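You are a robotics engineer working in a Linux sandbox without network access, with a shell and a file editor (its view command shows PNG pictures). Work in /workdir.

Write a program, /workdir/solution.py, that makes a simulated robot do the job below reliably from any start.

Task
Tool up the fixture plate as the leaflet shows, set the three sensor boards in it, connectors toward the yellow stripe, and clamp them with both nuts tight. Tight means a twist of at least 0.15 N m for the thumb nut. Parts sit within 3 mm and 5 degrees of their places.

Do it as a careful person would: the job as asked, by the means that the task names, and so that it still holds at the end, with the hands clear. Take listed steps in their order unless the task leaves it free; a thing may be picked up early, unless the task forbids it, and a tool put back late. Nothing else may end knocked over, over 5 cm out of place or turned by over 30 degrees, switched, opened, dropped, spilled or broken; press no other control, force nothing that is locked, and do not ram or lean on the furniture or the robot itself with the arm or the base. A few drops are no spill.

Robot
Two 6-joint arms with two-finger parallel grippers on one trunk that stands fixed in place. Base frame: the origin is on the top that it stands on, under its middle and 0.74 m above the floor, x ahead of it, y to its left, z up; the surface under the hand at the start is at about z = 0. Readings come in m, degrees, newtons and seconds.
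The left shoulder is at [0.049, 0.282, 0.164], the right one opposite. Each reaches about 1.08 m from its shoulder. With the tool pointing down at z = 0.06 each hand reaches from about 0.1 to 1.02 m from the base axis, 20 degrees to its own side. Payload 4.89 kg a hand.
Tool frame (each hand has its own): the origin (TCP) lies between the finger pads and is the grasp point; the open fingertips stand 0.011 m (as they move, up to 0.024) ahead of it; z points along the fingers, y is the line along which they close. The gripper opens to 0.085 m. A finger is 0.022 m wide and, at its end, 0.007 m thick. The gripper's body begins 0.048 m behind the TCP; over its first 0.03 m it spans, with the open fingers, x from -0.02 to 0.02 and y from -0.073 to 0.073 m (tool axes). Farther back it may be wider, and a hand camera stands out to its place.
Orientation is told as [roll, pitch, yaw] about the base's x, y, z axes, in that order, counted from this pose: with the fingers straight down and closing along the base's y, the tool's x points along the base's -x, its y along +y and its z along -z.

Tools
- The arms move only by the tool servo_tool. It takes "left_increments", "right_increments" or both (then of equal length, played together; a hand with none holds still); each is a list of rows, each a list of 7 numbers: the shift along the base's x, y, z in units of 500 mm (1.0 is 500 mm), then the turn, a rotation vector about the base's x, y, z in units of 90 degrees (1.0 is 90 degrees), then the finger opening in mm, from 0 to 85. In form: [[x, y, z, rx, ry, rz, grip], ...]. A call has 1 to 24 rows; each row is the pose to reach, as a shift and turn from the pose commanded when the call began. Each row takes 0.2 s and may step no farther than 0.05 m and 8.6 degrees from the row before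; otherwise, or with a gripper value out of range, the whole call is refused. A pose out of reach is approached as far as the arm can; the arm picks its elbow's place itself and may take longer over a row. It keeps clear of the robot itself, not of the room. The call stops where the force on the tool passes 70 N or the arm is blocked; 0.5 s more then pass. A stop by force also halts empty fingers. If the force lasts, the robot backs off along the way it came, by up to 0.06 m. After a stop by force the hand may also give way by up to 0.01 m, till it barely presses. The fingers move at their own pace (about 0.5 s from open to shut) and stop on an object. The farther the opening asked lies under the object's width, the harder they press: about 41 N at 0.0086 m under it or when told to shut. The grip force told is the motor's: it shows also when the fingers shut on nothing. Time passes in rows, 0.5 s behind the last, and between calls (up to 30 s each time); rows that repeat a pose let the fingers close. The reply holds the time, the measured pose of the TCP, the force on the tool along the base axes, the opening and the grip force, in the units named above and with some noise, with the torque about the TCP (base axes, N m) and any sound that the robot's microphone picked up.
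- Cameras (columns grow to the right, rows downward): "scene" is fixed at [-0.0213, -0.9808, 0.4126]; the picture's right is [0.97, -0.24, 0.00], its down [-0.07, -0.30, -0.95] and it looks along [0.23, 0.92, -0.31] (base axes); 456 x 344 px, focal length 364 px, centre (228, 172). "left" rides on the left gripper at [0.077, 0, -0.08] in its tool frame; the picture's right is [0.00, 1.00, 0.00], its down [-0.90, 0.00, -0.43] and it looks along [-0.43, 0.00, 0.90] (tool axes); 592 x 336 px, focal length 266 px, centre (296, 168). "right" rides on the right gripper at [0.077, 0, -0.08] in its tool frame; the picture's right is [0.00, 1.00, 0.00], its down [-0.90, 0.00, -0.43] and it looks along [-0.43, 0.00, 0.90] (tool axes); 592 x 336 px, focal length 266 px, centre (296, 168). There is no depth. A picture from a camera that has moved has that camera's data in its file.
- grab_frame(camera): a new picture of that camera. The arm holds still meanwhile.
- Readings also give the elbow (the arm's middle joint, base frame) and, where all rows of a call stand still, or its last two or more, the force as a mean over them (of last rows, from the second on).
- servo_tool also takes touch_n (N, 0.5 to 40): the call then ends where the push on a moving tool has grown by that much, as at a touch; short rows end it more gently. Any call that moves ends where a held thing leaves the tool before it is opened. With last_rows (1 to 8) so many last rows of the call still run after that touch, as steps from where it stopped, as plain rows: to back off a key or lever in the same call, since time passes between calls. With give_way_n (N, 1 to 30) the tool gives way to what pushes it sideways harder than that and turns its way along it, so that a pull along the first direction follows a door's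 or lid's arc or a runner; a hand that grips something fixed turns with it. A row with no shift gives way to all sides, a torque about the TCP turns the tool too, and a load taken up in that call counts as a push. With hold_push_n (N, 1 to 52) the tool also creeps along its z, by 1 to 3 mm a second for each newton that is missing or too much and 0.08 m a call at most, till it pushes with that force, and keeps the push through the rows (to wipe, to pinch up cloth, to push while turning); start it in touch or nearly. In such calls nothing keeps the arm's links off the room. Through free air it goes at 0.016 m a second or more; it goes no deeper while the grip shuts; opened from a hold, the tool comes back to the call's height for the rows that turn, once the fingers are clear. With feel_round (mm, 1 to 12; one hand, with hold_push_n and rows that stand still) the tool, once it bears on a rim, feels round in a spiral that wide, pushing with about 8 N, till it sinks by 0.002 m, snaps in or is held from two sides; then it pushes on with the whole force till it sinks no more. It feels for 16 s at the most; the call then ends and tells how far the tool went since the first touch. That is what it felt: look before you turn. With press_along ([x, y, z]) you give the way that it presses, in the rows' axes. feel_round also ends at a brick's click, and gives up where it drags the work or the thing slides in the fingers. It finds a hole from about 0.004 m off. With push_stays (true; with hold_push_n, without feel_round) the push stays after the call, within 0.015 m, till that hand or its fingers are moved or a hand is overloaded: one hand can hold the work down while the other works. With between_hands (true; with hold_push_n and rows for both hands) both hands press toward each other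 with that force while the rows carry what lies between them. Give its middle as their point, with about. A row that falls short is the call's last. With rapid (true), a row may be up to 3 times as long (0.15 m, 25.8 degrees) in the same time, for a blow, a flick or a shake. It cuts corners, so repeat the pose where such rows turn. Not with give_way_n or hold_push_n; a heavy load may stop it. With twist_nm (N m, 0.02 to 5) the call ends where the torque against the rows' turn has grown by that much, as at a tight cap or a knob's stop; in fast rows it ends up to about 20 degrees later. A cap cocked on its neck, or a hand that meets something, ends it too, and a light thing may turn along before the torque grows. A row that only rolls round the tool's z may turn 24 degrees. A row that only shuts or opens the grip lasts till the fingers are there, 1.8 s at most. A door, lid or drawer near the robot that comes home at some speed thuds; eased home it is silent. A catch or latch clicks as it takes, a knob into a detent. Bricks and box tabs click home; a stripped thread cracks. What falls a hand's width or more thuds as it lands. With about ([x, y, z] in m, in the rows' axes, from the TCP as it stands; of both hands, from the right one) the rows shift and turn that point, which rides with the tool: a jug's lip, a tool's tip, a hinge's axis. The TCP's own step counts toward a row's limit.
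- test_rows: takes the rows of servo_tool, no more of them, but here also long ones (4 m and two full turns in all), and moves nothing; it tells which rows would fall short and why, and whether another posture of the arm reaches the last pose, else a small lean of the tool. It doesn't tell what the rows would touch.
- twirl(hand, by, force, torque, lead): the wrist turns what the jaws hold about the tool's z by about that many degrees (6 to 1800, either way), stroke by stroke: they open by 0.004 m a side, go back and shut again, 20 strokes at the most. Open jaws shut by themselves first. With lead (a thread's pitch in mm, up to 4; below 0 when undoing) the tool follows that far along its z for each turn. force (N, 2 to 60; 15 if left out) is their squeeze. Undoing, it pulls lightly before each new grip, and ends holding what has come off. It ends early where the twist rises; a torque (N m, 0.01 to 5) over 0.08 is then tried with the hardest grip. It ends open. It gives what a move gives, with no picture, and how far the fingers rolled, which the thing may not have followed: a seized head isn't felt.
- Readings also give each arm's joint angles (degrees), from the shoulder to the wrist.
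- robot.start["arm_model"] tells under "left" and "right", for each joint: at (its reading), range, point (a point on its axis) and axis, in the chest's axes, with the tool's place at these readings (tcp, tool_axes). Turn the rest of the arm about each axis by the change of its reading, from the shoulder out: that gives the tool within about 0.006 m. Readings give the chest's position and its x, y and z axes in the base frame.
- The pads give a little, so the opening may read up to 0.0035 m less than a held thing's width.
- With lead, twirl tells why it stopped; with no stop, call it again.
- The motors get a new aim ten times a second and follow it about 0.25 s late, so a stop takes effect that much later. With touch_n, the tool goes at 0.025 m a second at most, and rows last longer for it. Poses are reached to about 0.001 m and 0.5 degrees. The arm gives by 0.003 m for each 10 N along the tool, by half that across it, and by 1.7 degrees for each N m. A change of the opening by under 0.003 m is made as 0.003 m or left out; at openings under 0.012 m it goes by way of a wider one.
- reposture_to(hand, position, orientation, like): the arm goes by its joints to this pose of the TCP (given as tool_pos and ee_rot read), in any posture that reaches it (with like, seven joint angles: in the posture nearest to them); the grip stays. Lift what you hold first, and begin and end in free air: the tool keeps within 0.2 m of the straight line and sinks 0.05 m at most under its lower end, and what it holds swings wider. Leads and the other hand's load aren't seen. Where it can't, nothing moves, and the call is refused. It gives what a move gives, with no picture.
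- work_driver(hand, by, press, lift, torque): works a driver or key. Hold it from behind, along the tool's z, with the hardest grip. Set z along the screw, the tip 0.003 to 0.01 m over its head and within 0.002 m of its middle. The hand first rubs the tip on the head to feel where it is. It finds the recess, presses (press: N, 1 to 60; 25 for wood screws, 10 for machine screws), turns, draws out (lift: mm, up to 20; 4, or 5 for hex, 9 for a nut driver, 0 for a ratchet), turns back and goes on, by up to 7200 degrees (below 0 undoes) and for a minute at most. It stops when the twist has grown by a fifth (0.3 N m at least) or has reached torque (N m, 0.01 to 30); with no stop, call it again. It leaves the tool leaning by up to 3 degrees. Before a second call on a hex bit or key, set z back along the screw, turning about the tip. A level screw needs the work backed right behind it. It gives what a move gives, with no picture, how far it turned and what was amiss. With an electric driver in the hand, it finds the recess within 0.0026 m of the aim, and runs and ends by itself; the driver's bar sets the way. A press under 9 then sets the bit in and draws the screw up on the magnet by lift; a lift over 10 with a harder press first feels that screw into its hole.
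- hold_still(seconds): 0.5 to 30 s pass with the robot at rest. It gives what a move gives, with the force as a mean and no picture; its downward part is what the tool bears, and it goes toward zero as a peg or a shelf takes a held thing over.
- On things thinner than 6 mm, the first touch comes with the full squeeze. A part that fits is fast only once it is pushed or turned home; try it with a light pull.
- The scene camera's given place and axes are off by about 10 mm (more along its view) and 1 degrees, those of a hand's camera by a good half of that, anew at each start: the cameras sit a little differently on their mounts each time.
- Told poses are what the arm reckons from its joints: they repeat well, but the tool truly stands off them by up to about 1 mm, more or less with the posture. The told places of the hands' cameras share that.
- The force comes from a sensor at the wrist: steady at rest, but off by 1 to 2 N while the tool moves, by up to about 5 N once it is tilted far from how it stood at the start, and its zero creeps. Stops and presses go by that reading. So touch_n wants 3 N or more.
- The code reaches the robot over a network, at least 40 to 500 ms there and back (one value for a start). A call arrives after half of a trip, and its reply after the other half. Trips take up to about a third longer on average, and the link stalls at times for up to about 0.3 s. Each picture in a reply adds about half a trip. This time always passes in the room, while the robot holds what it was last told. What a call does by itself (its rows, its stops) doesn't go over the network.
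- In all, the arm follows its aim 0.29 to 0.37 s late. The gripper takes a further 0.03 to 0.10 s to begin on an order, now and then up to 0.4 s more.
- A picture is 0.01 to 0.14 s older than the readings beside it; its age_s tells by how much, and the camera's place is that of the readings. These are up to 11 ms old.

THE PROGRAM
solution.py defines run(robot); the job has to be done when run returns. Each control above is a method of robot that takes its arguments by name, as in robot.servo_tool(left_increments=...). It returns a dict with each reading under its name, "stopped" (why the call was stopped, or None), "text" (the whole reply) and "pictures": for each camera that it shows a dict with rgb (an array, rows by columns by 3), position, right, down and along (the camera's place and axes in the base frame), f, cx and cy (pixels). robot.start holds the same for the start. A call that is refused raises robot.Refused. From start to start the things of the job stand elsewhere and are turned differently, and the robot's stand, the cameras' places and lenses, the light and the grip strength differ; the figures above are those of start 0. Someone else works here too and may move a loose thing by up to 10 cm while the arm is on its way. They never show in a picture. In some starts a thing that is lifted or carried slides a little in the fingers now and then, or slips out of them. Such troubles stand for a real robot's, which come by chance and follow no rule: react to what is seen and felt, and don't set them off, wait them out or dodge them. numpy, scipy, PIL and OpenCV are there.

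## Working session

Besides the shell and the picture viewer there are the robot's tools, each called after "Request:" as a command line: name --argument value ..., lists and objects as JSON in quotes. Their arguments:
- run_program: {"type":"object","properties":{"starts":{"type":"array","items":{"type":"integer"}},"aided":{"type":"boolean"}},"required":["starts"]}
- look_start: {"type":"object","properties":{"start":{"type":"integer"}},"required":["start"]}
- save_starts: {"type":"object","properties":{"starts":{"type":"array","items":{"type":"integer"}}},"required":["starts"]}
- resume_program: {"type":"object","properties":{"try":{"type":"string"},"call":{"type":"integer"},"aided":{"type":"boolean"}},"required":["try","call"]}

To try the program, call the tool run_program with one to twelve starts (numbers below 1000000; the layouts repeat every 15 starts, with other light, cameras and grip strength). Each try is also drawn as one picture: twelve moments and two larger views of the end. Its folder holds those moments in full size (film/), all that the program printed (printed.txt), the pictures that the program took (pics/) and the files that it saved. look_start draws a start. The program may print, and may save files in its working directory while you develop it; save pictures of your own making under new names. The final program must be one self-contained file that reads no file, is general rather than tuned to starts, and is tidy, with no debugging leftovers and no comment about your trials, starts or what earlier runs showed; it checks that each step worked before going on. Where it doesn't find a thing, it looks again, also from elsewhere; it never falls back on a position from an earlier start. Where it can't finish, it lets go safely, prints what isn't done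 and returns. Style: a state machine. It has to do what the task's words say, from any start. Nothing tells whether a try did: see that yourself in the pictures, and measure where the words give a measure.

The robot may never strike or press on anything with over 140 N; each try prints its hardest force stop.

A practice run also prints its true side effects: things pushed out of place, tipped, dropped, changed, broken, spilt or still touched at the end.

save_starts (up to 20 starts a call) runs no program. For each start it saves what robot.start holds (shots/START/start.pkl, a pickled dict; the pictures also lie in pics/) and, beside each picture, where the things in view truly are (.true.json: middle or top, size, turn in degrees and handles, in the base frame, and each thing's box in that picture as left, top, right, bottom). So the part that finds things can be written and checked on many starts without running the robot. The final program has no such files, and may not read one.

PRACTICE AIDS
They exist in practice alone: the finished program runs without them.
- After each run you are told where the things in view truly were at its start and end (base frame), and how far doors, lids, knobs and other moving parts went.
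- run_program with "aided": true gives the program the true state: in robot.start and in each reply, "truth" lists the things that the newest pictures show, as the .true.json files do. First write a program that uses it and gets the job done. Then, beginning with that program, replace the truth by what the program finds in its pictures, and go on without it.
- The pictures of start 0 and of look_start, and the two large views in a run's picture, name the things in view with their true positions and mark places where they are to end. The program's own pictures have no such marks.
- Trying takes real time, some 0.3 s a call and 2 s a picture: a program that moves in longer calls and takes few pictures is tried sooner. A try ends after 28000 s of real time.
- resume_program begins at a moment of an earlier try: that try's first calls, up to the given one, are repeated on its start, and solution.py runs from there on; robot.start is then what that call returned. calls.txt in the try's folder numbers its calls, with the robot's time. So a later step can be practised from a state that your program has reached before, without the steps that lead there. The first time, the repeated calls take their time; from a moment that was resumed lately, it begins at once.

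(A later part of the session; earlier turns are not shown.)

```bash
cd /workdir && cat src/g_route.py src/h_find.py src/i_world.py
```

```text
# --------------------------------------------------------------------------------------
# Ways through free air
# --------------------------------------------------------------------------------------

MAST = np.array([(0.0, 0.0, z) for z in np.arange(0.0, 0.21, 0.04)] + [(-0.02, 0.0, 0.26), (-0.04, 0.0, 0.32)])
LEAST_ROOM, AMPLE_ROOM, WAY_MARGIN, CEILING = 0.025, 0.07, 0.012, 0.42
# Places by which a way may lead: x, y toward the arm's own side, and the hand's yaw.
DETOURS = ((0.36, 0.12, 0), (0.52, 0.40, 0), (0.30, -0.10, -45), (0.40, 0.70, 45))


def carried(tools, points):
    """Points in the tool's axes, taken to each of the tool poses."""
    tools = np.asarray(tools)
    return points @ tools[:, :3, :3].transpose(0, 2, 1) + tools[:, None, :3, 3]


def room_for(arm, tools, relief, other_at_rest=False, load=None):
    """For each pose: how far the arm stays from the robot's own bulk and from the ends of its reach.

    It is 0 where the arm cannot take the pose. The points of a load need less room than the arm.
    """
    angles, rooms = [arm.kinematics.joints(tool) for tool in tools], np.zeros(len(tools))
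    able = [k for k, q in enumerate(angles) if q is not None]
    if not able:
        return rooms
    angles = np.array([angles[k] for k in able])
    centres, radii, links = arm.kinematics.balls(angles)
    far_centres, far_radii, far_links = arm.other.bulk(other_at_rest)

    def gap(places, sizes, other_places, other_sizes):
        apart = np.linalg.norm(places[:, :, None] - other_places[..., None, :, :], axis=-1)
        return (apart - np.reshape(sizes, (-1, 1)) - other_sizes).min(axis=(1, 2))

    def balls(first, last=7):
        chosen = (links >= first) & (links <= last)
        return centres[:, chosen], radii[chosen]

    gaps = [gap(*balls(4), *balls(0, 2)), gap(*balls(7), *balls(3, 3)) + 0.01,
            gap(*balls(2), far_centres, far_radii) + 0.005, gap(*balls(3), MAST, 0.0),
            LEAST_ROOM + np.minimum(0.004 * (158.0 - angles[:, 2]), 0.002 * (angles[:, 2] - 12.0))]
    if load is not None:
        points = carried(tools, load[::len(load) // 40 + 1])[able]
        gaps += [gap(points, 0.0, *bulk) + 0.015 for bulk in (balls(1, 3), (far_centres[far_links > 0], far_radii[far_links > 0]))]
    rooms[able] = np.min(gaps, axis=0) * relief.clears(balls(4, 5)[0] - 0.03 * UP, 0.04, 0.02)
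    return rooms


def hand_clears(tools, opening, relief, margin, above=None, load=None):
    """For each pose: whether the hand, and the points of what it holds, keep clear of the relief."""
    fingers = finger_shape(round(opening / MM)).skin(0.004 if margin < 0.005 else 0.008)
    points = fingers if load is None else np.vstack([fingers, load])
    return (relief.clears(carried(tools, points), margin, above)
            & relief.clears(carried(tools, PALM.skin(0.012)), max(margin, WAY_MARGIN)))


def sweep(arm, start, goal):
    """Poses along which the joints turn evenly while the height changes evenly, or None."""
    first, last = arm.kinematics.joints(start), arm.kinematics.joints(goal)
    if first is None or last is None:
        return None
    count = 2 + math.ceil(max(np.abs(last - first).max() / 4.0, distance(start, goal) / 0.015))
    tools = arm.kinematics.tools(np.linspace(first, last, count))
    tools[:, 2, 3] = np.linspace(start[2, 3], goal[2, 3], count)
    tools[0], tools[-1] = start, goal
    return list(tools)


def climb(arm, tool, opening, relief, load):
    """Poses that lead up from a pose, veering off where straight up would be tight for the arm."""
    poses, veers = [tool], [pose(0.02 * turn("z", yaw)[:3, 0]) for yaw in range(0, 360, 45)]
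    while poses[-1][2, 3] < CEILING:
        options = [raised(poses[-1], 0.015)]
        rooms = room_for(arm, options, relief, load=load)
        if rooms[0] < AMPLE_ROOM:
            aside = [veer @ options[0] for veer in veers]
            clear = hand_clears(aside, opening, relief, WAY_MARGIN, load=load)
            options, rooms = options + aside, np.append(rooms, (room_for(arm, aside, relief, load=load) - 0.003) * clear)
        if rooms.max() < LEAST_ROOM:
            break
        poses.append(options[rooms.argmax()])
    return poses


def routes(arm, start, goal, opening, relief, load=None):
    """Yields clear ways from start to goal, the lowest first, each with its room and as legs."""
    def up_to(poses, height):
        return poses[:1 + sum(tool[2, 3] < height - 0.005 for tool in poses)]

    climbs = [climb(arm, tool, opening, relief, load) for tool in (start, goal)]
    lowest = min(start[2, 3], goal[2, 3])
    for detour in [[]] + [[hand_pose((x, y * arm.sign, 0.0), yaw * arm.sign)] for x, y, yaw in DETOURS]:
        for height in np.arange(max(lowest, 0.14), CEILING, 0.06) if detour else np.arange(lowest, max(lowest + MM, CEILING), 0.015):
            up, down = (up_to(poses, height) for poses in climbs)
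            stops = [up[-1], *(raised(tool, height) for tool in detour), down[-1]]
            if not hand_clears(stops, opening, relief, WAY_MARGIN, load=load).all():
                continue
            across = [sweep(arm, a, b) for a, b in zip(stops, stops[1:])]
            if all(leg is not None and hand_clears(leg, opening, relief, WAY_MARGIN, load=load).all() for leg in across):
                legs = [up, *across, down[::-1]]
                room = room_for(arm, [tool for leg in legs for tool in leg[::2]][1:], relief, load=load).min()
                if room >= LEAST_ROOM:
                    yield room, legs


def rows_along(start, legs, stride):
    """The legs thinned out to rows, with a pause at each corner."""
    rows = [start]
    for leg in legs:
        if distance(leg[-1], rows[-1]) < MM and angle_between(leg[-1], rows[-1]) < 1.0 and leg is not legs[-1]:
            continue
        if len(rows) > 1:
            rows.append(rows[-1])
        for tool, following in zip(leg, leg[1:] + [None]):
            if following is None or distance(following, rows[-1]) > stride or angle_between(following, rows[-1]) > 7.5:
                rows += straight(rows[-1], tool, stride)
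    return rows[1:]


def travel(arm, goal, relief, load=None):
    """Takes the hand to a pose; returns False if there is no way or the move was stopped."""
    for room, legs in itertools.islice(routes(arm, arm.aim, goal, max(arm.gap, arm.opening), relief, load), 8):
        rows = rows_along(arm.aim, legs, 0.045 if load is None else 0.03)
        if room >= AMPLE_ROOM or arm.reaches(rows):
            return arm.follow(rows + [goal])
    return False


# --------------------------------------------------------------------------------------
# Finding the plate and the parts
# --------------------------------------------------------------------------------------

GREY = ("pale", "dark")
COLOURS = {"pin": GREY, "block": ("red",), "board": ("green",), "sleeve": ("yellow",), "bar": ("dark",), "nut": GREY}
OUTLINES = {"pin": (0.014,), "block": (0.026, 0.060), "board": (0.080, 0.050), "sleeve": (0.018,),
            "bar": (0.022, 0.302), "nut": (0.025,)}
LEVELS = {"pin": 0.020, "block": 0.012, "board": 0.010, "sleeve": 0.012, "bar": 0.009, "nut": 0.016}
ROUND = ("pin", "sleeve", "nut")


def find_plate(views):
    """The plate's rough pose from its yellow stripe and its edges, or None."""
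    best = None
    for view in views:
        mask = cv2.morphologyEx(view.colours["yellow"].astype(np.uint8), cv2.MORPH_CLOSE, disc(2))
        for contour in cv2.findContours(mask, cv2.RETR_EXTERNAL, cv2.CHAIN_APPROX_NONE)[0]:
            middle, sides, angle = cv2.minAreaRect(view.on_level(contour[:, 0], PLATE_TOP)[:, :2].astype(np.float32) / MM)
            if not (195 < max(sides) < 240 and 10 < min(sides) < 30):
                continue
            for flip in (0, 180):
                yaw = angle + flip + (90 if sides[0] > sides[1] else 0)
                start = flat(middle[0] * MM, middle[1] * MM, PLATE_TOP, yaw) @ flat(-0.0785, 0)
                fit = Fit(PLATE, slide([view], PLATE, start, 0.010)[1], [view], spread(10 * MM, 0.5, 3.0), (8, 6, 4, 3, 2))
                if fit.support > 0.6 and (best is None or fit.count > best.count):
                    best = fit
    return None if best is None else levelled(best.frame, PLATE_TOP)


def levelled(frame, height):
    return flat(frame[0, 3], frame[1, 3], height, yaw_of(frame))


def colour_share(views, colours, level, plate):
    """For each cell of the grid: the share of the pictures that show one of the colours there."""
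    hits, seen = np.zeros(GRID_SIZE, np.float32), np.full(GRID_SIZE, 0.2, np.float32)
    for view in views:
        usable = view.open & ~view.covered(plate) if level < PLATE_TOP else view.open
        mask = np.any([view.colours[name] for name in colours], axis=0) & usable
        hits += on_grid(view, mask.astype(np.float32), level)
        seen += on_grid(view, usable.astype(np.float32), level)
    return hits / seen


@functools.lru_cache(maxsize=None)
def stencils(outline):
    """Pairs of a yaw and a filter that answers to a patch of that outline with a bare border."""
    reach = math.ceil((math.hypot(*outline) / 2 + 0.012) / CELL)
    x, y = np.mgrid[-reach:reach + 1, -reach:reach + 1] * CELL
    result = []
    for yaw in [0.0] if len(outline) == 1 else np.arange(0.0, 180.0, 3.0 if max(outline) > 0.1 else 15.0):
        c, s = math.cos(math.radians(yaw)), math.sin(math.radians(yaw))
        outside = (np.hypot(x, y) - outline[0] / 2 if len(outline) == 1 else
                   np.maximum(np.abs(c * x + s * y) - outline[0] / 2, np.abs(c * y - s * x) - outline[1] / 2))
        inner, border = outside < 0.0, (outside > 0.003) & (outside < 0.011)
        result.append((yaw, np.float32(inner / inner.sum() - border / border.sum())))
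    return result


def patches(share, outline, area, most):
    """The best places for an outline on a map of shares, as (response, x, y, yaw)."""
    best, yaws, found = np.zeros_like(share), np.zeros_like(share), []
    for yaw, stencil in stencils(outline):
        response = cv2.filter2D(share, -1, stencil, borderType=cv2.BORDER_CONSTANT) * area
        best, yaws = np.maximum(best, response), np.where(response > best, np.float32(yaw), yaws)
    while len(found) < most and best.max() > 0.2:
        row, column = np.unravel_index(best.argmax(), best.shape)
        found.append((float(best[row, column]), *(GRID_ORIGIN + CELL * np.array([row, column])), float(yaws[row, column])))
        cv2.circle(best, (int(column), int(row)), round(max(0.012, 0.45 * max(outline)) / CELL), 0.0, -1)
    return found


def best_views(views, kind, frame, others, most):
    """The nearest pictures in which a part of that kind shows at that pose."""
    points, ranked = apply(frame, SHAPES[kind].skin(0.02)), []
    for view in views:
        seen = view.shows(points, others)
        if seen.mean() > 0.4:
            columns, rows = view.project(points[seen])[0].round().astype(int).T
            if view.open[rows, columns].mean() > 0.8:
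                ranked.append((view.project(frame[:3, 3])[1] / seen.mean(), view))
    return [view for _, view in sorted(ranked, key=lambda pair: pair[0])[:most]]


def freedom(kind, shift):
    """How far a loose part may lie from a guess of its pose. Only boards lie on other things."""
    if kind == "board":
        return spread((shift, shift, 0.008), 8.0, 8.0)
    return spread((shift, shift, 0.1 * MM), 0.05, 0.05 if kind in ROUND else 6.0)


def identify(views, kind, x, y, yaw, others):
    """The best fit of an upright part to a patch of its colour, or None."""
    shape = SHAPES[kind]
    views = best_views(views, kind, flat(x, y, 0.0, yaw), others, 5)
    if not views:
        return None
    turns = {"block": (-5, 3, 175, 183), "board": (-5, 3, 175, 183), "bar": (-1, 1)}.get(kind, (0,))
    leans = ((0.0, 0), (0.009, 0), (0.018, 0), (0.018, 15), (0.018, -15)) if kind == "board" else ((0.0, 0),)
    starts = [flat(x, y, height, yaw + more) @ turn("y", lean) for more in turns for height, lean in leans]
    ranked = sorted((slide(views[:4], shape, start, 0.009, others, 60) for start in starts), key=lambda found: -found[0])
    return settle(kind, [start for _, start in ranked[:4]], views, freedom(kind, 0.004), others)


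def settle(kind, starts, views, deviation, others):
    """The best of the fits from several starts; a board's printed lines call for more starts."""
    def best_from(frames):
        return max((Fit(SHAPES[kind], frame, views, deviation, (4, 3, 2, 1.5), others) for frame in frames),
                   key=lambda fit: fit.support)

    best = best_from(starts)
    if kind == "board" and best.support > 0.35:
        best = best_from([best.frame @ flat(x * 0.004, y * 0.004, 0.0, 3 * yaw)
                          for x, y, yaw in np.vstack([np.zeros(3), np.eye(3), -np.eye(3)])])
    return best


def find_parts(views, kinds, plate, known, area):
    """Upright parts in an area of the table beside the known things, as (score, kind, fit), the best first."""
    found = []
    for kind, count in kinds.items():
        share = colour_share(views, COLOURS[kind], LEVELS[kind], plate)
        for response, x, y, yaw in patches(np.minimum(1.0, share * (1.7 if kind == "board" else 1.0)), OUTLINES[kind], area, count + 2):
            fit = identify(views, kind, x, y, yaw, [(PLATE, plate)])
            if fit is not None:
                found.append((response * fit.support, kind, fit))
    kept, taken = [], list(known)
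    for score, kind, fit in sorted(found, key=lambda entry: -entry[0] - 0.1 * (entry[1] not in ROUND)):
        middle = apply(fit.frame, [(0.0, 0.0, 0.012 if kind in ROUND else 0.001)])
        if not any(shape.contains(apply(inverse(frame), middle), 0.004)[0] for shape, frame in taken):
            kept.append((score, kind, fit))
            taken.append((SHAPES[kind], fit.frame))
    return kept


# --------------------------------------------------------------------------------------
# The parts, their seats and the ways to grip them
# --------------------------------------------------------------------------------------

class Seat:
    """A part's place in the plate's axes; the part begins to engage entry above it."""

    def __init__(self, kind, place, entry):
        self.kind, self.place, self.entry = kind, place, entry
        self.part, self.hand, self.tight = None, None, False


def leaflet_steps():
    """The seats in the order of the leaflet."""
    return ([Seat("pin", flat(0, y, -PEG), PEG) for y in SLOTS]
            + [Seat("block", flat(side * 0.0475, y, 0, 90 + 90 * side), DOWEL_HEIGHT) for y in SLOTS for side in (-1, 1)]
            + [Seat("board", flat(0, y, LEDGE), 0.007) for y in SLOTS]
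            + [Seat("sleeve", flat(0, y), STUD_HEIGHT) for y in STUDS]
            + [Seat("bar", flat(0, 0, 0.016), STUD_HEIGHT - 0.019)]
            + [Seat("nut", flat(0, y, 0.031), 0.010) for y in STUDS])


class Part:
    def __init__(self, kind, frame):
        self.kind, self.shape, self.frame = kind, SHAPES[kind], frame
        self.seat, self.inspected = None, False

    @property
    def upward(self):
        """The stance that the part is nearest to."""
        return max(STANCES[self.kind], key=lambda upward: self.frame[2, :3] @ upward)

    @property
    def up(self):
        return self.frame[:3, :3] @ self.upward

    @property
    def middle(self):
        return apply(self.frame, self.shape.middle)


# The ways in which a part can lie, each as the direction in its own axes that points up.
UPRIGHT, INVERTED, ON_BACK, ON_FRONT, LEANING = (0, 0, 1), (0, 0, -1), (1, 0, 0), (-1, 0, 0), (0.848, 0, 0.530)
STANCES = {"pin": (UPRIGHT, INVERTED, ON_BACK), "block": (UPRIGHT, INVERTED, ON_BACK, ON_FRONT, (0, 1, 0), (0, -1, 0)),
           "board": (UPRIGHT, INVERTED), "sleeve": (UPRIGHT, ON_BACK), "bar": (UPRIGHT, INVERTED, ON_BACK),
           "nut": (UPRIGHT, INVERTED, ON_BACK, LEANING)}


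@functools.lru_cache(maxsize=None)
def stance(kind, upward):
    """The pose of a part that lies over the origin with that axis of its own pointing up."""
    lean = turn("x", 90 * upward[1]) @ turn("y", -math.degrees(math.atan2(upward[0], upward[2])))
    x, y, _ = apply(lean, SHAPES[kind].middle)
    return pose((-x, -y, -apply(lean, SHAPES[kind].skin(0.002))[:, 2].min())) @ lean


def twins(kind, frame):
    """The poses in which a part looks as it does in this one."""
    step = 15 if kind in ROUND and abs(frame[2, 2]) > 0.7 else 180 if kind == "bar" else 360
    return [frame @ turn("z", yaw) for yaw in range(0, 360, step)]


Grip = collections.namedtuple("Grip", "tool width cost")

# Where the fingertips go on an upright part, the hand's yaws, the width and a cost.
SEATING_HOLDS = {
    "pin": [((0, 0, 0.0115), (0,), 0.014, 0)],
    "block": [((0, 0, 0.003), (0, 180), 0.060, 0)] + [((0, y, 0.003), (90, 270), 0.026, 5 + abs(y) / MM) for y in (0, -0.012, 0.012)],
    "board": [((0.019, 0, 0.004), (0, 180), 0.032, 0)],
    "sleeve": [((0, 0, 0.004), (0,), 0.018, 0)],
    "bar": [((0, 0.034, 0.004), (90, 270), 0.022, 0)],
    "nut": [((0, 0, 0.009), (0,), 0.0252, 0)]}

# The middle between two faces that can be pinched, the yaw of a hand that does so, the width and a cost.
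FACES = {
    "pin": [((0, 0, 0.017), 0, 0.014, 0)],
    "block": [((0, 0, 0.0105), 0, 0.060, 0)] + [((0, y, 0.007), 90, 0.026, abs(y) / MM) for y in (0, -0.018, 0.018)],
    "board": [((0.025, 0, 0.007), 0, 0.032, 0), ((0.025, 0, 0.007), 90, 0.011, 10), ((-0.022, -0.011, 0.006), 0, 0.008, 40),
              ((-0.022, -0.011, 0.006), 90, 0.008, 40)],
    "sleeve": [((0, 0, 0.0095), 0, 0.018, 0)],
    "bar": [((0, y, 0.009), 90, 0.022, abs(y) / MM) for y in (0, -0.03, 0.03, -0.06, 0.06)],
    "nut": [((0, 0, 0.014), 0, 0.0252, 0)]}


def seating_grips(kind):
    """The grips from straight above with which a part can be put into its seat."""
    return [Grip(hand_pose(np.add(tips, (0, 0, fingertip(width))), yaw), width, cost)
            for tips, yaws, width, cost in SEATING_HOLDS[kind] for yaw in yaws]


@functools.lru_cache(maxsize=None)
def moving_grips(kind, before, after):
    """The grips with which a part can be taken from one stance and set down in another."""
    shape, grips = SHAPES[kind], []
    pad = np.array([(x, 0.0, -z) for x in np.arange(-0.010, 0.011, 0.002) for z in np.arange(0.001, 0.03, 0.002)])
    for middle, yaw, width, cost in FACES[kind]:
        fingers, tip = finger_shape(round(width / MM) + 6).skin(0.008), fingertip(width)
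        for flip, pitch, aside in itertools.product((0, 180), range(-180, 180, 15), (0.0, -0.005, 0.005, -0.010, 0.010)):
            centred = hand_pose(middle, yaw + flip, pitch)
            leans = [tilt_of(stance(kind, upward) @ centred @ DOWN) for upward in (before, after)]
            if max(leans) > 61:
                continue
            for bite in np.arange(0.008, -0.009, -0.002):
                tool = centred @ pose((aside, 0.0, bite - tip))
                points = apply(tool, fingers) + tool[:3, 2] * (tip - fingertip(width + 0.006))
                if (all(apply(stance(kind, upward), points)[:, 2].min() > 0.002 for upward in (before, after))
                        and not shape.contains(points, 0.0015).any()):
                    touching = [shape.contains(apply(tool, pad + (0, side * (width / 2 - 0.0012), tip))) for side in (-1, 1)]
                    on_axis = np.abs(apply(tool, pad + (0, 0, tip)) - middle).max(axis=1).min() < 0.003
                    area = min(map(np.sum, touching))
                    if area >= 6 and on_axis:
                        grips.append(Grip(tool, width, cost + 0.6 * max(leans) + 200 / area + abs(aside) / MM))
                    break
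    return grips


class World:
    """What is known of the table: the plate, the parts, the seats and all that stands about."""

    def __init__(self, plate):
        self.plate, self.terrain = plate, Terrain()
        self.parts, self.seats = [], leaflet_steps()
        self.explained = np.zeros(GRID_SIZE, bool)
        self.scenery = None

    def learn(self, views=()):
        """Brings the scenery up to date; it leaves out every place where a part has been found."""
        self.terrain.carve(views, self.plate)
        propped = [part for part in self.parts if part.kind == "board" and part.frame[2, 3] > 0.008]
        self.explained |= footprint(self.things(), 0.005) | footprint([(part.shape, part.frame) for part in propped], 0.016)
        self.scenery = self.terrain.heights(self.explained)
        stamp(self.scenery, PLATE, self.plate)

    def table(self):
        """The mask of the table's top, with the narrow things that lie on it."""
        floor = cv2.morphologyEx(self.terrain.floor().astype(np.uint8), cv2.MORPH_OPEN, disc(4))
        return cv2.dilate(floor, disc(0.04 / CELL)).astype(bool)

    def things(self, *without):
        return [(PLATE, self.plate)] + [(part.shape, part.frame) for part in self.parts if part not in without]

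    def relief(self, *without, lowest=0.0):
        heights = np.maximum(self.scenery, np.float32(lowest))
        for shape, frame in self.things(*without)[1:]:
            stamp(heights, shape, frame)
        return Relief(heights)

    def loose(self, kind=None):
        return [part for part in self.parts if part.seat is None and kind in (None, part.kind)]

    def open_seats(self, kind=None):
        return [seat for seat in self.seats if seat.part is None and kind in (None, seat.kind)]
```

```bash
cd /workdir && cat src/j_plan.py src/k_locate.py src/l_see.py
```

```text
# --------------------------------------------------------------------------------------
# Choosing a hand, a grip and a goal
# --------------------------------------------------------------------------------------

HOVER = 0.05
# The play of each open finger, the room that it keeps to other things, and a cost.
CLEARANCES = ((0.005, 0.006, 0), (0.004, 0.004, 15), (0.003, 0.002, 40))

Pick = collections.namedtuple("Pick", "arm part frame grip opening way_out cost")
Goal = collections.namedtuple("Goal", "frame seat opening cost")


def clearances(tools, width, relief):
    """For each pose of the hand: the widest opening that is clear, or 0, and its cost."""
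    tools = np.asarray(tools)
    openings, costs, left = np.zeros(len(tools)), np.zeros(len(tools)), np.arange(len(tools))
    for play, margin, cost in reversed(CLEARANCES):
        if len(left):
            left = left[hand_clears(tools[left], width + 2 * play, relief, margin, 0.001)]
            openings[left], costs[left] = width + 2 * play, cost
    return openings, costs


def tightness(arm, tools, relief):
    """A cost that grows as the arm comes near the robot's own bulk, or None if it comes too near."""
    room = room_for(arm, tools, relief, other_at_rest=True).min()
    return None if room < LEAST_ROOM else 1.5 * max(0.0, AMPLE_ROOM - room) / MM


def cheapest_first(options, surcharge):
    """Yields options by their cost, with a surcharge that is worked out only as far as needed."""
    queue = [(option.cost, number, False, option) for number, option in enumerate(options)]
    heapq.heapify(queue)
    while queue:
        cost, number, final, option = heapq.heappop(queue)
        if final:
            yield option._replace(cost=cost)
        elif (more := surcharge(option)) is not None:
            heapq.heappush(queue, (cost + more, number, True, option))


class Planner:
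    """Plans the moving of one part. Poses that the robot has turned down are not planned again."""

    def __init__(self, world, part, refused, without=()):
        self.world, self.part, self.refused = world, part, refused
        self.relief = world.relief(part, *without)

    def allowed(self, arm, tool):
        return not any(arm is other and distance(tool, bad) < 0.012 and angle_between(tool, bad) < 10 for other, bad in self.refused)

    def ways_out(self):
        """Level shifts that free the part from under the plate's rim; none is needed mostly."""
        part, plate = self.part, self.world.plate
        points = apply(inverse(plate) @ part.frame, part.shape.skin(0.004))

        def free(shift, margin):
            return (np.abs((points + shift)[:, :2]) > np.add(PLATE_HALF, margin)).any(axis=1).all()

        if points[:, 2].min() > -0.02 or free(np.zeros(3), 0.0015):
            return [np.zeros(3)]
        ways = []
        for yaw in range(0, 360, 30):
            shifts = (turn("z", yaw)[:3, 0] * length for length in np.arange(0.003, 0.06, 0.003))
            ways += [plate[:3, :3] @ shift for shift in itertools.islice((s for s in shifts if free(s, 0.004)), 1)]
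        loose = Relief(np.where(footprint([(PLATE, plate)], 0.003), np.float32(0), self.relief.heights))
        inner = apply(part.frame, part.shape.skin(0.004))
        return sorted(ways, key=lambda way: np.linalg.norm(way) + 0.1 * (not loose.clears(inner + way + 0.002 * UP, 0.002, 0.0)))

    def picks(self, arms, grips):
        """Yields the ways to pick the part up, the best first."""
        part, ways, options = self.part, self.ways_out(), []
        skin = apply(inverse(self.world.plate) @ part.frame, part.shape.skin(0.02))
        for width in {grip.width for grip in grips}:
            pairs = [(frame, grip) for frame in twins(part.kind, part.frame) for grip in grips if grip.width == width]
            openings, costs = clearances([frame @ grip.tool for frame, grip in pairs], width, self.relief)
            options += [Pick(arm, part, frame, grip, opening, None, cost + grip.cost + 12 * rank)
                        for (frame, grip), opening, cost in zip(pairs, openings, costs) if opening
                        for rank, arm in enumerate(arms)]

        def way_out(pick):
            tool = pick.frame @ pick.grip.tool
            return next((way for way in ways if hand_clears([pose(way) @ tool, pose(0.02 * part.up) @ tool], pick.grip.width,
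                                                            self.relief, 0.002, 0.001).all()), None)

        def surcharge(pick):
            arm, tool = pick.arm, pick.frame @ pick.grip.tool
            hover = pose(HOVER * part.up) @ tool
            tight = tightness(arm, [tool, hover], self.relief) if self.allowed(arm, tool) else None
            if tight is None or way_out(pick) is None:
                return None
            hidden = PLATE.hides(apply(inverse(self.world.plate), (hover @ arm.mount)[:3, 3]), skin).mean()
            return tight + 80 * hidden + 0.04 * abs(arm.kinematics.joints(tool)[5] - arm.angles[5])

        return (pick._replace(way_out=way_out(pick)) for pick in cheapest_first(options, surcharge))

    def _goals(self, arm, grip, places, start):
        """The feasible ones of (pose, seat, cost) triples as goals, the best first."""
        openings, costs = clearances([frame @ grip.tool for frame, _, _ in places], grip.width, self.relief) if places else ((), ())
        options = [Goal(frame, seat, opening, cost + more) for (frame, seat, cost), opening, more in zip(places, openings, costs) if opening]
        wrist = arm.kinematics.joints(start)

        def surcharge(goal):
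            tool = goal.frame @ grip.tool
            tools = [tool, raised(tool, HOVER)]
            if goal.seat is not None and goal.seat.kind == "nut":
                tools += [tool @ turn("z", roll) for roll in range(-130, 131, 20)]
                if any(q is None or abs(q[5]) > 35 for q in [arm.kinematics.joints(tool)]):
                    return None
            tight = tightness(arm, tools, self.relief) if self.allowed(arm, tool) else None
            if tight is None or (goal.seat is not None and tight > 45):
                return None
            return tight + (0.0 if wrist is None else 0.04 * abs(arm.kinematics.joints(tool)[5] - wrist[5]))

        return cheapest_first(options, surcharge)

    def seats(self, arm, grip, start):
        """Yields the open seats that the arm can fill with that grip, the best first."""
        kind = self.part.kind
        return self._goals(arm, grip, [(frame, seat, 2.0 * rank) for rank, seat in enumerate(self.world.open_seats(kind))
                                       for frame in twins(kind, self.world.plate @ seat.place)], start)

    @functools.lru_cache(maxsize=8)
    def bare_places(self, upward):
        """Poses on the bare table, with room all round and in reach of both hands, and their costs."""
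        lying = stance(self.part.kind, upward)
        outline = apply(lying, self.part.shape.skin(0.008))[:, :2]
        room = cv2.distanceTransform((self.relief.heights == 0).astype(np.uint8), cv2.DIST_L2, 3) * CELL
        tall = cv2.distanceTransform((self.relief.heights < 0.07).astype(np.uint8), cv2.DIST_L2, 3) * CELL
        spots = np.array(list(itertools.product(np.arange(0.10, 0.56, 0.01), np.arange(-0.45, 0.451, 0.01))))
        from_bases = np.hypot(spots[:, 0] - 0.06, 0.42 - np.abs(spots[:, 1]))
        far = np.hypot(spots[:, 0] - 0.06, 0.42 + np.abs(spots[:, 1]))
        costs = (np.maximum(0.0, 0.33 - from_bases) + np.maximum(0.0, far - 0.80) + np.maximum(0.0, 0.12 - tall[cells_of(spots)])
                 + 0.02 * np.linalg.norm(spots - self.part.middle[:2], axis=1)) / MM
        costs[np.linalg.norm(spots - self.part.middle[:2], axis=1) < 0.03] += 100
        places = []
        for yaw in range(0, 360, 15):
            least = room[cells_of(spots[:, None] + outline @ turn("z", yaw)[:2, :2].T)].min(axis=1)
            total = np.where(least > 0.012, costs + 2 * np.maximum(0.0, 0.04 - least) / MM, np.inf)
            for _ in range(4):
                best = total.argmin()
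                if np.isfinite(total[best]):
                    places.append((flat(*spots[best], 0.0, yaw) @ lying, None, total[best]))
                    total[np.linalg.norm(spots - spots[best], axis=1) < 0.12] = np.inf
        return places

    def places_aside(self, arm, grip, start, upward):
        """Yields the places on the table where the arm can set the part down, the best first."""
        return self._goals(arm, grip, self.bare_places(upward), start)

    def _first(self, picks, goals_for):
        """The cheapest pair among the first picks that have a goal, or None."""
        pairs, barren = [], set()
        for pick in picks:
            if (pick.arm, id(pick.grip)) not in barren:
                goal = next(goals_for(pick.arm, pick.grip, pick.frame @ pick.grip.tool), None)
                if goal is None:
                    barren.add((pick.arm, id(pick.grip)))
                else:
                    pairs.append((pick.cost + goal.cost, pick, goal))
            if len(pairs) >= 6 or len(barren) > 40 or (pairs and pick.cost > min(pair[0] for pair in pairs)):
                break
        return min(pairs, key=lambda pair: pair[0], default=None)

    def to_seat(self, arms):
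        """A plan (cost, pick, goal) that takes the part straight to a seat, or None."""
        if self.part.upward != UPRIGHT:
            return None
        return self._first(self.picks(arms, seating_grips(self.part.kind)), self.seats)

    def aside(self, arms):
        """A plan that sets the part down where it is easy to take, upright or a step nearer to that."""
        kind, before = self.part.kind, self.part.upward
        for after in [(1, 0, 0), (-1, 0, 0)] if before == (0, 0, -1) else [UPRIGHT]:
            plan = self._first(self.picks(arms, moving_grips(kind, before, after)), functools.partial(self.places_aside, upward=after))
            if plan is not None:
                return plan
        return None


# --------------------------------------------------------------------------------------
# Finding a part in any stance, on the table or on other things
# --------------------------------------------------------------------------------------

CHANCE = 0.25
TILE = 0.07

Sighting = collections.namedtuple("Sighting", "evidence agreement frame")


def agreement(view, shape, frame, shifts, blur, others=(), most=1000):
    """For each shift of a shape: the mean agreement, up to 1, of its edges with the picture's grain.

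    Also returns how many edge points are in sight.
    """
    edges, _, normals = edges_in_view(view, shape, frame, others)
    if not len(edges):
        return np.zeros(len(shifts)), 0
    some = np.unique(np.linspace(0, len(edges) - 1, min(most, len(edges))).round().astype(int))
    back, (x, y) = inverse(view.camera), np.float32(normals[some].T)
    local = np.float32(apply(back @ frame, edges[some, :3]))[:, None] + np.float32(shifts @ back[:3, :3].T)
    grain = view.sample(local[..., :2] * (np.float32(view.focal) / local[..., 2:]) + np.float32(view.centre), view.grain(blur))
    return ((x * x - y * y) @ grain[..., 0] + (2 * x * y) @ grain[..., 1]) / len(some), len(edges)


def judged(views, shape, frame, others):
    """A pose with the evidence for it: each edge point counts by how much better than chance it agrees."""
    means, counts = zip(*(agreement(view, shape, frame, np.zeros((1, 3)), 0.5, others) for view in views))
    total, count = float(np.dot(counts, means)[0]), sum(counts)
    return Sighting((total - CHANCE * count) / len(views), total / max(count, 1), frame)


def resting_places(world, kind, views, area, without):
    """Points (x, y and the height of a part's underside) in an area where that part's colour shows."""
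    shape, heights = SHAPES[kind], world.relief(*without).heights
    tops = np.minimum(cv2.dilate(heights, disc(min(shape.radius, 0.04) / CELL)), 0.085)
    on_plate = footprint([(PLATE, world.plate)], 0.0)
    places = []
    for level in np.concatenate([np.arange(0.0, 0.039, 0.0045), np.arange(PLATE_TOP, 0.085, 0.0035)]):
        cells = np.argwhere(area & (level < tops + 0.002) & (on_plate if level >= PLATE_TOP else ~on_plate))
        places.append(np.column_stack([GRID_ORIGIN + CELL * cells, np.full(len(cells), level)]))
    places = np.vstack(places)
    middles, hits, seen = places + shape.middle[2] * UP, np.zeros(len(places)), np.zeros(len(places))
    for view in views:
        pixels = view.project(middles)[0]
        shown = np.flatnonzero(view.within(pixels))
        columns, rows = pixels[shown].round().astype(int).T
        mask = np.any([view.colours[name] for name in COLOURS[kind]], axis=0).astype(np.uint8)
        hits[shown] += cv2.morphologyEx(mask, cv2.MORPH_CLOSE, disc(6))[rows, columns]
        seen[shown] += view.open[rows, columns]
    keep = hits > (0.3 if kind == "board" else 0.6) * seen
    for other, frame in world.things(*without)[1:]:
        keep &= ~other.contains(apply(inverse(frame), middles))
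    return places[keep]


def guesses(kind, views, places, count):
    """The poses, among all stances and yaws at the places, whose edges agree best with the pictures."""
    shape, found = SKETCHES[kind], []
    tiles = np.unique(np.floor((places - places.min(axis=0)) / TILE), axis=0, return_inverse=True)[1].ravel()
    for tile in range(tiles.max() + 1):
        spots = places[tiles == tile]
        centre = spots.mean(axis=0)
        near = best_views(views, kind, pose(centre), (), 4)
        for upward in STANCES[kind] if near else ():
            span = 1 if kind in ROUND and upward[0] == 0 else 180 if kind in ("bar", "sleeve") else 360
            for yaw in np.arange(0, span, min(15.0, math.degrees(0.0035 / shape.radius))):
                frame = flat(*centre, yaw) @ stance(kind, upward)
                results = [agreement(view, shape, frame, spots - centre, 1.0, most=40) for view in near]
                scores = sum((means - CHANCE) * shown for means, shown in results) / (len(near) + 0.5)
                found.append((scores.max(), upward, pose(spots[scores.argmax()] - centre) @ frame))
    kept = []
    for _, upward, frame in sorted(found, key=lambda entry: -entry[0]):
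        if len(kept) < count and not any(upward == same and distance(frame, other) < 0.008 and angle_between(frame, other) < 35
                                         for same, other in kept):
            kept.append((upward, frame))
    return [frame for _, frame in kept]


def refined(kind, views, guess, others):
    """The best sighting that fits from a guess, and from that guess tipped a little, lead to."""
    shape = SKETCHES[kind]
    pivot = pose(apply(guess, shape.middle))
    views = best_views(views, kind, guess, others, 5) or views[:1]
    fit = Fit(shape, guess, views, spread(0.004, 10.0), (4, 3, 2, 1.5), others, pivot=pivot)
    return judged(views, shape, fit.frame, others)


def buried(kind, frame, others):
    """Whether a part in that pose would reach into the table or into one of the other things."""
    points = apply(frame, SHAPES[kind].skin(0.004))
    return np.any([points[:, 2] < -0.002] + [shape.contains(apply(inverse(place), points), -0.002) for shape, place in others], axis=0).mean() > 0.04


def locate(world, kind, views, area, without=()):
    """The best sighting of a part of that kind in an area, beside the known things, or None."""
    others, places = world.things(*without), resting_places(world, kind, views, area, without)
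    sightings = [refined(kind, views, guess, others) for guess in guesses(kind, views, places, 14)] if len(places) else []
    return sorted((s for s in sightings if not buried(kind, s.frame, others)), key=lambda s: -s.evidence)


# --------------------------------------------------------------------------------------
# Measuring one part from near by
# --------------------------------------------------------------------------------------

CONVINCING = 0.55


def measure_loose(world, part, views):
    """The pose of a part that lies at about its known place, or None if it does not show there."""
    others, best = world.things(part), None
    if part.kind == "board":
        start = slide(views, part.shape, part.frame, 0.006, others)[1]
        best = settle("board", [start, part.frame], views, freedom("board", 0.004), others)
        if abs(best.frame[2, 3]) > 0.003 or tilt_of(best.frame) > 3.0:
            return best.frame if best.support > 0.8 * CONVINCING else None
    lying = part.frame if best is None else levelled(best.frame, 0.0)
    spins = (0,) if part.kind in ROUND or best is not None else (-1, 0, 1) if part.kind == "bar" else (-4, 0, 4)
    start = max((slide(views, part.shape, lying @ turn("z", spin), 0.006, others) for spin in spins), key=lambda found: found[0])[1]
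    best = Fit(part.shape, start, views, spread((0.004, 0.004, 0.1 * MM), 0.05, 0.05 if part.kind in ROUND else 6.0), (4, 3, 2, 1.5), others)
    return best.frame if best.support > CONVINCING * (0.8 if part.kind == "board" else 1.0) else None


def plate_offset(world, view, others):
    """How far the plate shows from its known pose in a view: the arm's error in that posture."""
    deviation = spread((0.7 * MM, 0.7 * MM, 0.15 * MM), 0.04, 0.15)
    fit = Fit(PLATE, view.arm.plate, [view], deviation, (4, 3, 2), others[1:])
    return levelled(fit.frame, PLATE_TOP) @ inverse(world.plate)


def measure_held(part, held, view, height_known=False):
    """A part's pose in the tool's axes.

    One picture cannot tell a shift along the tool's x from a slide along its z. A small offset
    is taken as the former; a large one as the latter, unless a touch has told the height.
    """
    def fit(x, z, pitch, starts):
        deviation = np.append(np.array([x, 0.1, z]) * MM, np.radians([0.1, pitch, 0.3]))
        return max((Fit(SHAPES_OVER_PLATE[part.kind], view.tool @ pose(start) @ held, [view], deviation, (5, 3, 2, 1.5),
                        expected=view.tool @ held, pivot=view.tool) for start in starts), key=lambda found: found.support)

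    steps, pitch = np.arange(-0.006, 0.0091, 0.003), 0.7 if part.kind in ROUND else 3.0
    if height_known:
        best = fit(3.0, 0.3, pitch, [(step, 0, 0) for step in steps[:-1]])
    else:
        best, slid = fit(0.8, 0.4, 0.5, [(0, 0, 0)]), fit(0.5, 5.0, pitch, [(0, 0, step) for step in steps])
        if slid.support > best.support + 0.1 or abs((inverse(view.tool) @ slid.frame - held)[2, 3]) > 0.002:
            best = slid
    return inverse(view.tool) @ best.frame if best.support > 0.4 else held


def sits(world, part, place, view):
    """Whether a view shows the part in that place on the plate."""
    shape, others = SHAPES_OVER_PLATE[part.kind], world.things(part)
    place = plate_offset(world, view, others + [(shape, place)]) @ place
    deviation = spread((0.7 * MM, 0.7 * MM, 0.005), 0.5 if part.kind in ROUND else 2.0, 0.05 if part.kind in ROUND else 2.0)
    best = max((Fit(shape, raised(place, height), [view], deviation, (4, 3, 2, 1.5), others, place) for height in (0.0, 0.004, 0.008)),
               key=lambda fit: fit.support)
    off = difference(best.frame, place)
    return best.support > 0.4 and np.hypot(*off[:2]) < 0.0025 and -0.005 < off[2] < 0.0028 and angle_between(best.frame, place) < 3.5
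```

```bash
cd /workdir && cat src/z_main.py
```

```text
# --------------------------------------------------------------------------------------
# The job
# --------------------------------------------------------------------------------------

# Where the camera goes to survey the table: x, y toward the arm's own side, z, yaw and pitch.
SURVEY = ((0.20, 0.80, 0.48, 60, 25), (0.52, 0.58, 0.50, 0, 25), (0.61, 0.33, 0.45, 0, 22), (0.71, 0.08, 0.50, 130, 10),
          (0.50, 0.00, 0.50, 0, 25), (0.50, 0.28, 0.48, 0, 25), (0.28, 0.00, 0.46, 0, 25), (0.22, -0.10, 0.44, 0, 40),
          (0.28, 0.28, 0.48, 0, 25), (0.33, 0.60, 0.48, 0, 25))
# From where it views the plate to find its own place on the hand: reach, yaw and pitch.
CALIBRATION = ((0.30, 0, 20), (0.24, 0, -5), (0.26, -80, 0), (0.26, -150, 15), (0.26, -80, 25), (0.26, 70, 10),
               (0.33, -40, 10), (0.33, 30, 25))
WIDE = 0.085
TALLEST_LOOSE_PART = 0.025
MOST_SETBACKS = 14
NUT_PITCH_MM, NUT_TORQUE = 1.0, 0.3


class Job:
    """The state machine: each state is a method that returns the next state, or None at the end."""

    def __init__(self, robot):
        self.robot = robot
        self.arms = [Arm(robot, "left"), Arm(robot, "right")]
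        self.arms[0].other, self.arms[1].other = self.arms[1], self.arms[0]
        self.world, self.views = None, []
        self.pick, self.goal, self.held = None, None, None
        self.refused, self.setbacks, self.last_seen, self.audited = [], 0, None, True

    def run(self):
        state = self.survey
        while state is not None:
            try:
                state = state()
            except (self.robot.Refused, np.linalg.LinAlgError) as error:
                self.setback(f"{state.__name__} failed: {error}")
                state = None if state == self.finish else self.recover

    # ---- helpers -----------------------------------------------------------------------

    def setback(self, reason):
        self.setbacks += 1
        print(reason)

    def relief(self, *without):
        if self.world is None:
            return Relief(np.full(GRID_SIZE, Terrain.TALLEST, np.float32))
        return self.world.relief(*without, lowest=TALLEST_LOOSE_PART)

    def rest(self, arm):
        return distance(arm.aim, arm.rest) < 0.01 or travel(arm, arm.rest, self.relief())

    def go(self, arm, goal, opening=WIDE):
        """Takes an empty hand to a pose, with the other arm out of its way."""
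        if room_for(arm, [goal], self.relief(), other_at_rest=True)[0] < LEAST_ROOM or not self.rest(arm.other):
            return False
        self.arm, arm.opening = arm, opening
        return travel(arm, goal, self.relief())

    def tour(self, shift):
        views = []
        for arm in self.arms:
            for x, y, z, yaw, pitch in SURVEY:
                if self.go(arm, arm.viewing((x - shift, (y + shift) * arm.sign, z), 0.0, yaw * arm.sign, pitch)):
                    views.append(arm.look())
        return views

    def look_around(self, point, reach, count, yaw=0.0, pitch=5.0):
        """Views of a point from several sides."""
        views = []
        for arm, more in itertools.product((self.arm, self.arm.other), (0, 180, 90, -90, 45, -135, -45, 135)):
            if len(views) < count and self.go(arm, arm.viewing(point, reach, yaw + more, pitch)):
                views.append(arm.look())
        return views

    def confirmed(self, part, view):
        """Whether that view, or else a closer one from another side, shows the part in its seat."""
        return (sits(self.world, part, part.frame, view)
                or any(sits(self.world, part, part.frame, closer) for closer in self.look_around(part.middle, 0.17, 2, 90.0)))

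    def holding(self):
        return self.held is not None and -0.005 < self.arm.gap - self.pick.grip.width < 0.003

    def lower(self, target, force, stride=0.0025, beyond=0.0):
        """Moves the hand down to a pose, or that far beyond it, but no farther than until it presses on something.

        Returns how far above the pose it ends. An early stop is tried again, as it may be a false one.
        """
        for _ in range(2):
            self.arm.move(raised(target, -beyond), stride, touch_n=force)
            if self.arm.tool[2, 3] - target[2, 3] < 0.002:
                break
        return self.arm.tool[2, 3] - target[2, 3]

    def let_go(self, opening):
        self.held, self.arm.opening = None, opening
        self.arm.follow([raised(self.arm.aim, 0.5 * MM)] * 4)
        self.arm.move(raised(self.arm.aim, HOVER), 0.015)

    def lose(self, part):
        self.world.parts.remove(part)
        self.last_seen = part.middle
        return self.choose

    def add(self, found):
        """Takes the best of the sighted parts, as many as are missing."""
        for score, kind, fit in found:
            if score > 0.2 and len(self.world.loose(kind)) < len(self.world.open_seats(kind)):
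                self.world.parts.append(Part(kind, fit.frame))

    def missing(self):
        counts = collections.Counter(seat.kind for seat in self.world.open_seats())
        return counts - collections.Counter(part.kind for part in self.world.loose())

    # ---- states: getting to know the table -----------------------------------------------

    def survey(self):
        self.views += self.tour(0.04 * self.setbacks)
        plate = find_plate(self.views)
        if plate is None:
            self.setback("The fixture plate was not seen.")
            return self.survey if self.setbacks < 3 else self.finish
        self.world = World(plate)
        self.world.learn(self.views)
        return self.calibrate

    def calibrate(self):
        for arm in (self.arm, self.arm.other):
            if arm.plate is None:
                goals = [arm.viewing(self.world.plate[:3, 3], reach + 0.03 * self.setbacks, yaw * arm.sign, pitch)
                         for reach, yaw, pitch in CALIBRATION]
                views = list(itertools.islice((arm.look() for goal in goals if self.go(arm, goal)), 6))
                arm.plate = calibrate(arm, views, self.world.plate)
                self.views += views
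        if all(arm.plate is not None for arm in self.arms):
            return self.take_stock
        self.setback("A camera's place on its hand could not be measured.")
        return self.calibrate if self.setbacks < 3 else self.finish

    def take_stock(self):
        first, second = (arm.plate for arm in self.arms)
        self.world = world = World(levelled(nudged(first, difference(second, first) / 2), PLATE_TOP))
        views, self.views, self.setbacks = self.views, [], 0
        for view in views:
            view.forget()
        world.learn(views)
        self.add(find_parts(views, self.missing(), world.plate, [], world.table()))
        world.learn()
        return self.choose

    def search(self):
        """Looks for a missing part, first where one was last seen and then all over the table."""
        world, kind = self.world, self.world.open_seats()[0].kind
        area = world.table()
        if self.last_seen is None:
            self.setback(f"Looking all over the table for a {kind}.")
            views = self.tour(0.01 * (self.setbacks % 5))
        else:
            views = self.look_around(self.last_seen, 0.38 if kind == "bar" else 0.30, 4, pitch=15.0)
            area &= footprint([(SHAPES["pin"], pose(self.last_seen))], 0.24)
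        self.last_seen = None
        self.add(find_parts(views, self.missing(), world.plate, world.things()[1:], area))
        world.learn(views)
        return self.choose

    def inspect(self):
        """Measures the chosen part, and the room around it, from several sides."""
        part = self.pick.part
        views = self.look_around(part.middle, 0.24, *((2, yaw_of(part.frame), 25.0) if part.kind == "bar" else (3, yaw_of(part.frame), 0.0)))
        frame = measure_loose(self.world, part, views) if views else part.frame
        if frame is None:
            self.setback(f"A {part.kind} is not where it was.")
            return self.lose(part)
        part.frame, part.inspected = frame, True
        self.world.learn(views)
        return self.choose

    # ---- states: moving a part -----------------------------------------------------------

    def choose(self):
        world = self.world
        if self.setbacks > MOST_SETBACKS:
            return self.finish
        if not self.audited:
            return self.audit
        if not world.open_seats():
            return self.retighten
        parts, arms = world.loose(world.open_seats()[0].kind), (self.arm, self.arm.other)
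        if not parts or (self.last_seen is not None and self.missing()):
            return self.search
        planners = [Planner(world, part, self.refused) for part in parts]
        for method in (Planner.to_seat, Planner.aside):
            plans = [plan for planner in planners if (plan := method(planner, arms))]
            if plans:
                _, self.pick, self.goal = min(plans, key=lambda plan: plan[0])
                part = self.pick.part
                doubtful = part.kind == "bar" or (part.kind == "board" and part.frame[2, 3] > 0.005)
                self.arm = self.pick.arm
                return self.inspect if doubtful and not part.inspected else self.approach
        for part in parts:
            if not part.inspected:
                self.pick = Pick(self.arm, part, *[None] * 5)
                return self.inspect
        print(f"No way was found to take the next {parts[0].kind}.")
        return self.finish

    def approach(self):
        pick, part = self.pick, self.pick.part
        tool = pick.frame @ pick.grip.tool
        if not self.go(pick.arm, pose(HOVER * part.up) @ tool, pick.opening):
            self.refused.append((pick.arm, tool))
            self.setback(f"The {pick.arm.side} hand did not get to a {part.kind}.")
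            return self.choose
        frame = measure_loose(self.world, part, [self.arm.look()])
        if frame is None:
            part.inspected = False
            self.setback(f"A {part.kind} does not show under the hand.")
            return self.inspect
        shift, part.frame = frame @ inverse(part.frame), frame
        self.pick = pick._replace(frame=shift @ pick.frame)
        return self.grasp if distance(shift @ tool, tool) < 0.004 and angle_between(shift @ tool, tool) < 5.0 else self.choose

    def grasp(self):
        arm, pick, part = self.arm, self.pick, self.pick.part
        tool = pick.frame @ pick.grip.tool
        arm.move(pose(0.6 * HOVER * part.up) @ tool, 0.01)
        if self.lower(tool, 7.0, 0.004) < 0.003:
            arm.grip(0.0)
            self.held = inverse(pick.grip.tool)
            if self.holding():
                return self.carry
        self.setback(f"A {part.kind} was not gripped.")
        self.let_go(pick.opening)
        part.inspected = False
        return self.inspect

    def carry(self):
        arm, pick, part = self.arm, self.pick, self.pick.part
        start, load = arm.aim, apply(self.held, part.shape.skin(0.008))
        if pick.way_out.any():
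            arm.move(pose(pick.way_out + MM * UP) @ arm.aim, 0.004)
        arm.move(pose(0.015 * part.up) @ arm.aim, 0.008)
        planner = Planner(self.world, part, self.refused)
        more = (planner.seats(arm, pick.grip, start) if self.goal.seat else
                planner.places_aside(arm, pick.grip, start, Part(part.kind, self.goal.frame).upward))
        for self.goal in itertools.chain([self.goal], itertools.islice(more, 6)):
            tool = self.goal.frame @ pick.grip.tool
            hover = raised(tool, 0.012 + (self.goal.seat.entry if self.goal.seat else 0.0))
            if self.holding() and travel(arm, hover, self.relief(part), load) and self.holding():
                return self.insert if self.goal.seat else self.set_down
            if not self.holding():
                return self.dropped
            self.refused.append((arm, tool))
        self.setback(f"No way was found to carry a {part.kind}.")
        return self.recover

    def insert(self):
        """Aims by sight and lowers the part; where it stands up on a rim, feels round for the way in."""
        arm, part, seat, place = self.arm, self.pick.part, self.goal.seat, self.goal.frame
        rests_at = 0.0065 if part.kind == "nut" else 0.0

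        def is_in():
            height = arm.tool[2, 3] - target[2, 3] - rests_at
            if part.kind == "nut":
                return height < 0.001
            return abs(height) < 0.002 or (height < seat.entry and sits(self.world, part, place, arm.look()))

        for attempt in range(3):
            view = arm.look()
            self.held = measure_held(part, self.held, view, height_known=attempt > 0)
            others = self.world.things(part) + [(part.shape, view.tool @ self.held)]
            target = plate_offset(self.world, view, others) @ place @ inverse(self.held)
            if attempt:
                arm.move(raised(arm.aim, 0.010), 0.01)
            arm.move(raised(target, seat.entry + 0.004), 0.005)
            self.lower(raised(target, rests_at), 5.0 if part.kind == "board" else 8.0, beyond=0.007)
            done = self.holding() and is_in()
            if self.holding() and not done:
                arm.follow([arm.aim] * 2, hold_push_n=9.0, feel_round=4.0)
                done = self.holding() and (is_in() or part.kind == "nut")
            if not self.holding():
                return self.dropped
            if done:
                return self.screw_down if part.kind == "nut" else self.release
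            height = arm.tool[2, 3] - target[2, 3]
            print(f"A {part.kind} stopped {height / MM:.1f} mm above its seat.")
            if height < seat.entry - 0.004:
                break
            self.held = pose((0.0, 0.0, height - seat.entry)) @ self.held
        self.setback(f"A {part.kind} did not go into its seat.")
        arm.move(raised(arm.aim, target[2, 3] + seat.entry + 0.012 - arm.aim[2, 3]), 0.005)
        return self.recover

    def release(self):
        self.let_go(self.goal.opening)
        return self.verify

    def twirl(self):
        """Turns the nut under the hand until it is tight; returns whether it got so."""
        for _ in range(3):
            self.arm.note(self.robot.twirl(hand=self.arm.side, by=1800, force=15, torque=NUT_TORQUE, lead=NUT_PITCH_MM))
            if self.arm.stopped:
                return "twist" in self.arm.stopped
        return False

    def screw_down(self):
        self.goal.seat.tight = self.twirl()
        self.goal.seat.hand = self.arm, self.goal.frame @ self.pick.grip.tool
        return self.release

    def verify(self):
        part, seat = self.pick.part, self.goal.seat
        part.frame = self.goal.frame
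        if not self.confirmed(part, self.arm.look()):
            self.setback(f"A {part.kind} is not in its seat.")
            return self.lose(part)
        part.seat, seat.part, self.setbacks = seat, part, 0
        self.audited = bool(self.world.open_seats(part.kind))
        print(f"A {part.kind} is in its seat.")
        return self.choose

    def audit(self):
        """Checks that every seated part that can be seen is still in its seat."""
        world, self.audited = self.world, True
        for view in self.look_around(world.plate[:3, 3], 0.23, 1, yaw_of(world.plate), 20.0):
            for seat in reversed(world.seats):
                part = seat.part
                if (part is not None and view.shows(apply(part.frame, part.shape.skin(0.005)), world.things(part)[1:]).mean() > 0.45
                        and not self.confirmed(part, view)):
                    self.setback(f"A {part.kind} has left its seat.")
                    seat.part, seat.tight = None, False
                    self.lose(part)
        return self.choose

    def set_down(self):
        arm, part = self.arm, self.pick.part
        self.setbacks += 1
        self.lower(self.goal.frame @ self.pick.grip.tool, 4.0, 0.002, 0.004)
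        self.let_go(self.goal.opening)
        part.frame, part.inspected = self.goal.frame, False
        return self.choose

    def dropped(self):
        part = self.pick.part
        self.setback(f"A {part.kind} slipped out of the fingers.")
        part.frame = levelled(self.arm.tool @ self.held, 0.0)
        self.let_go(self.pick.opening)
        self.audited = not any(seat.part for seat in self.world.seats)
        return self.lose(part)

    def recover(self):
        """Sets down what the hand holds, to begin afresh."""
        if self.world is None or any(arm.plate is None for arm in self.arms):
            return self.finish
        if self.held is None:
            return self.choose
        arm, part, grip = self.arm, self.pick.part, self.pick.grip
        load, upward = apply(self.held, part.shape.skin(0.008)), Part(part.kind, arm.tool @ self.held).upward
        goals = Planner(self.world, part, self.refused).places_aside(arm, grip, arm.tool, upward)
        for self.goal in itertools.islice(goals, 10):
            if self.holding() and travel(arm, raised(self.goal.frame @ grip.tool, 0.012), self.relief(part), load):
                return self.set_down
        if not self.holding():
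            return self.dropped
        self.goal = Goal(levelled(arm.tool @ self.held, 0.0) @ stance(part.kind, upward), None, self.pick.opening, 0.0)
        return self.set_down

    # ---- states: the end -----------------------------------------------------------------

    def retighten(self):
        """The second nut may have drawn the bar away from the first, so both are tried again."""
        for seat in self.world.seats:
            if seat.kind == "nut":
                arm, tool = seat.hand
                seat.tight = False
                if self.go(arm, raised(tool, HOVER), seat.part.shape.skin(0.02)[:, 0].max() * 2 + 0.010):
                    seat.tight = self.lower(tool, 7.0, 0.004) < 0.003 and self.twirl()
                    self.let_go(0.035)
        return self.finish

    def finish(self):
        for arm in (self.arm, self.arm.other):
            self.rest(arm)
        seats = leaflet_steps() if self.world is None else self.world.seats
        undone = collections.Counter(f"{seat.kind} not set" if seat.part is None else "nut not tight"
                                     for seat in seats if seat.part is None or (seat.kind == "nut" and not seat.tight))
        print("Not done: " + ", ".join(f"{count} x {what}" for what, count in undone.items()) if undone else "The job is done.")


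def run(robot):
    Job(robot).run()
```

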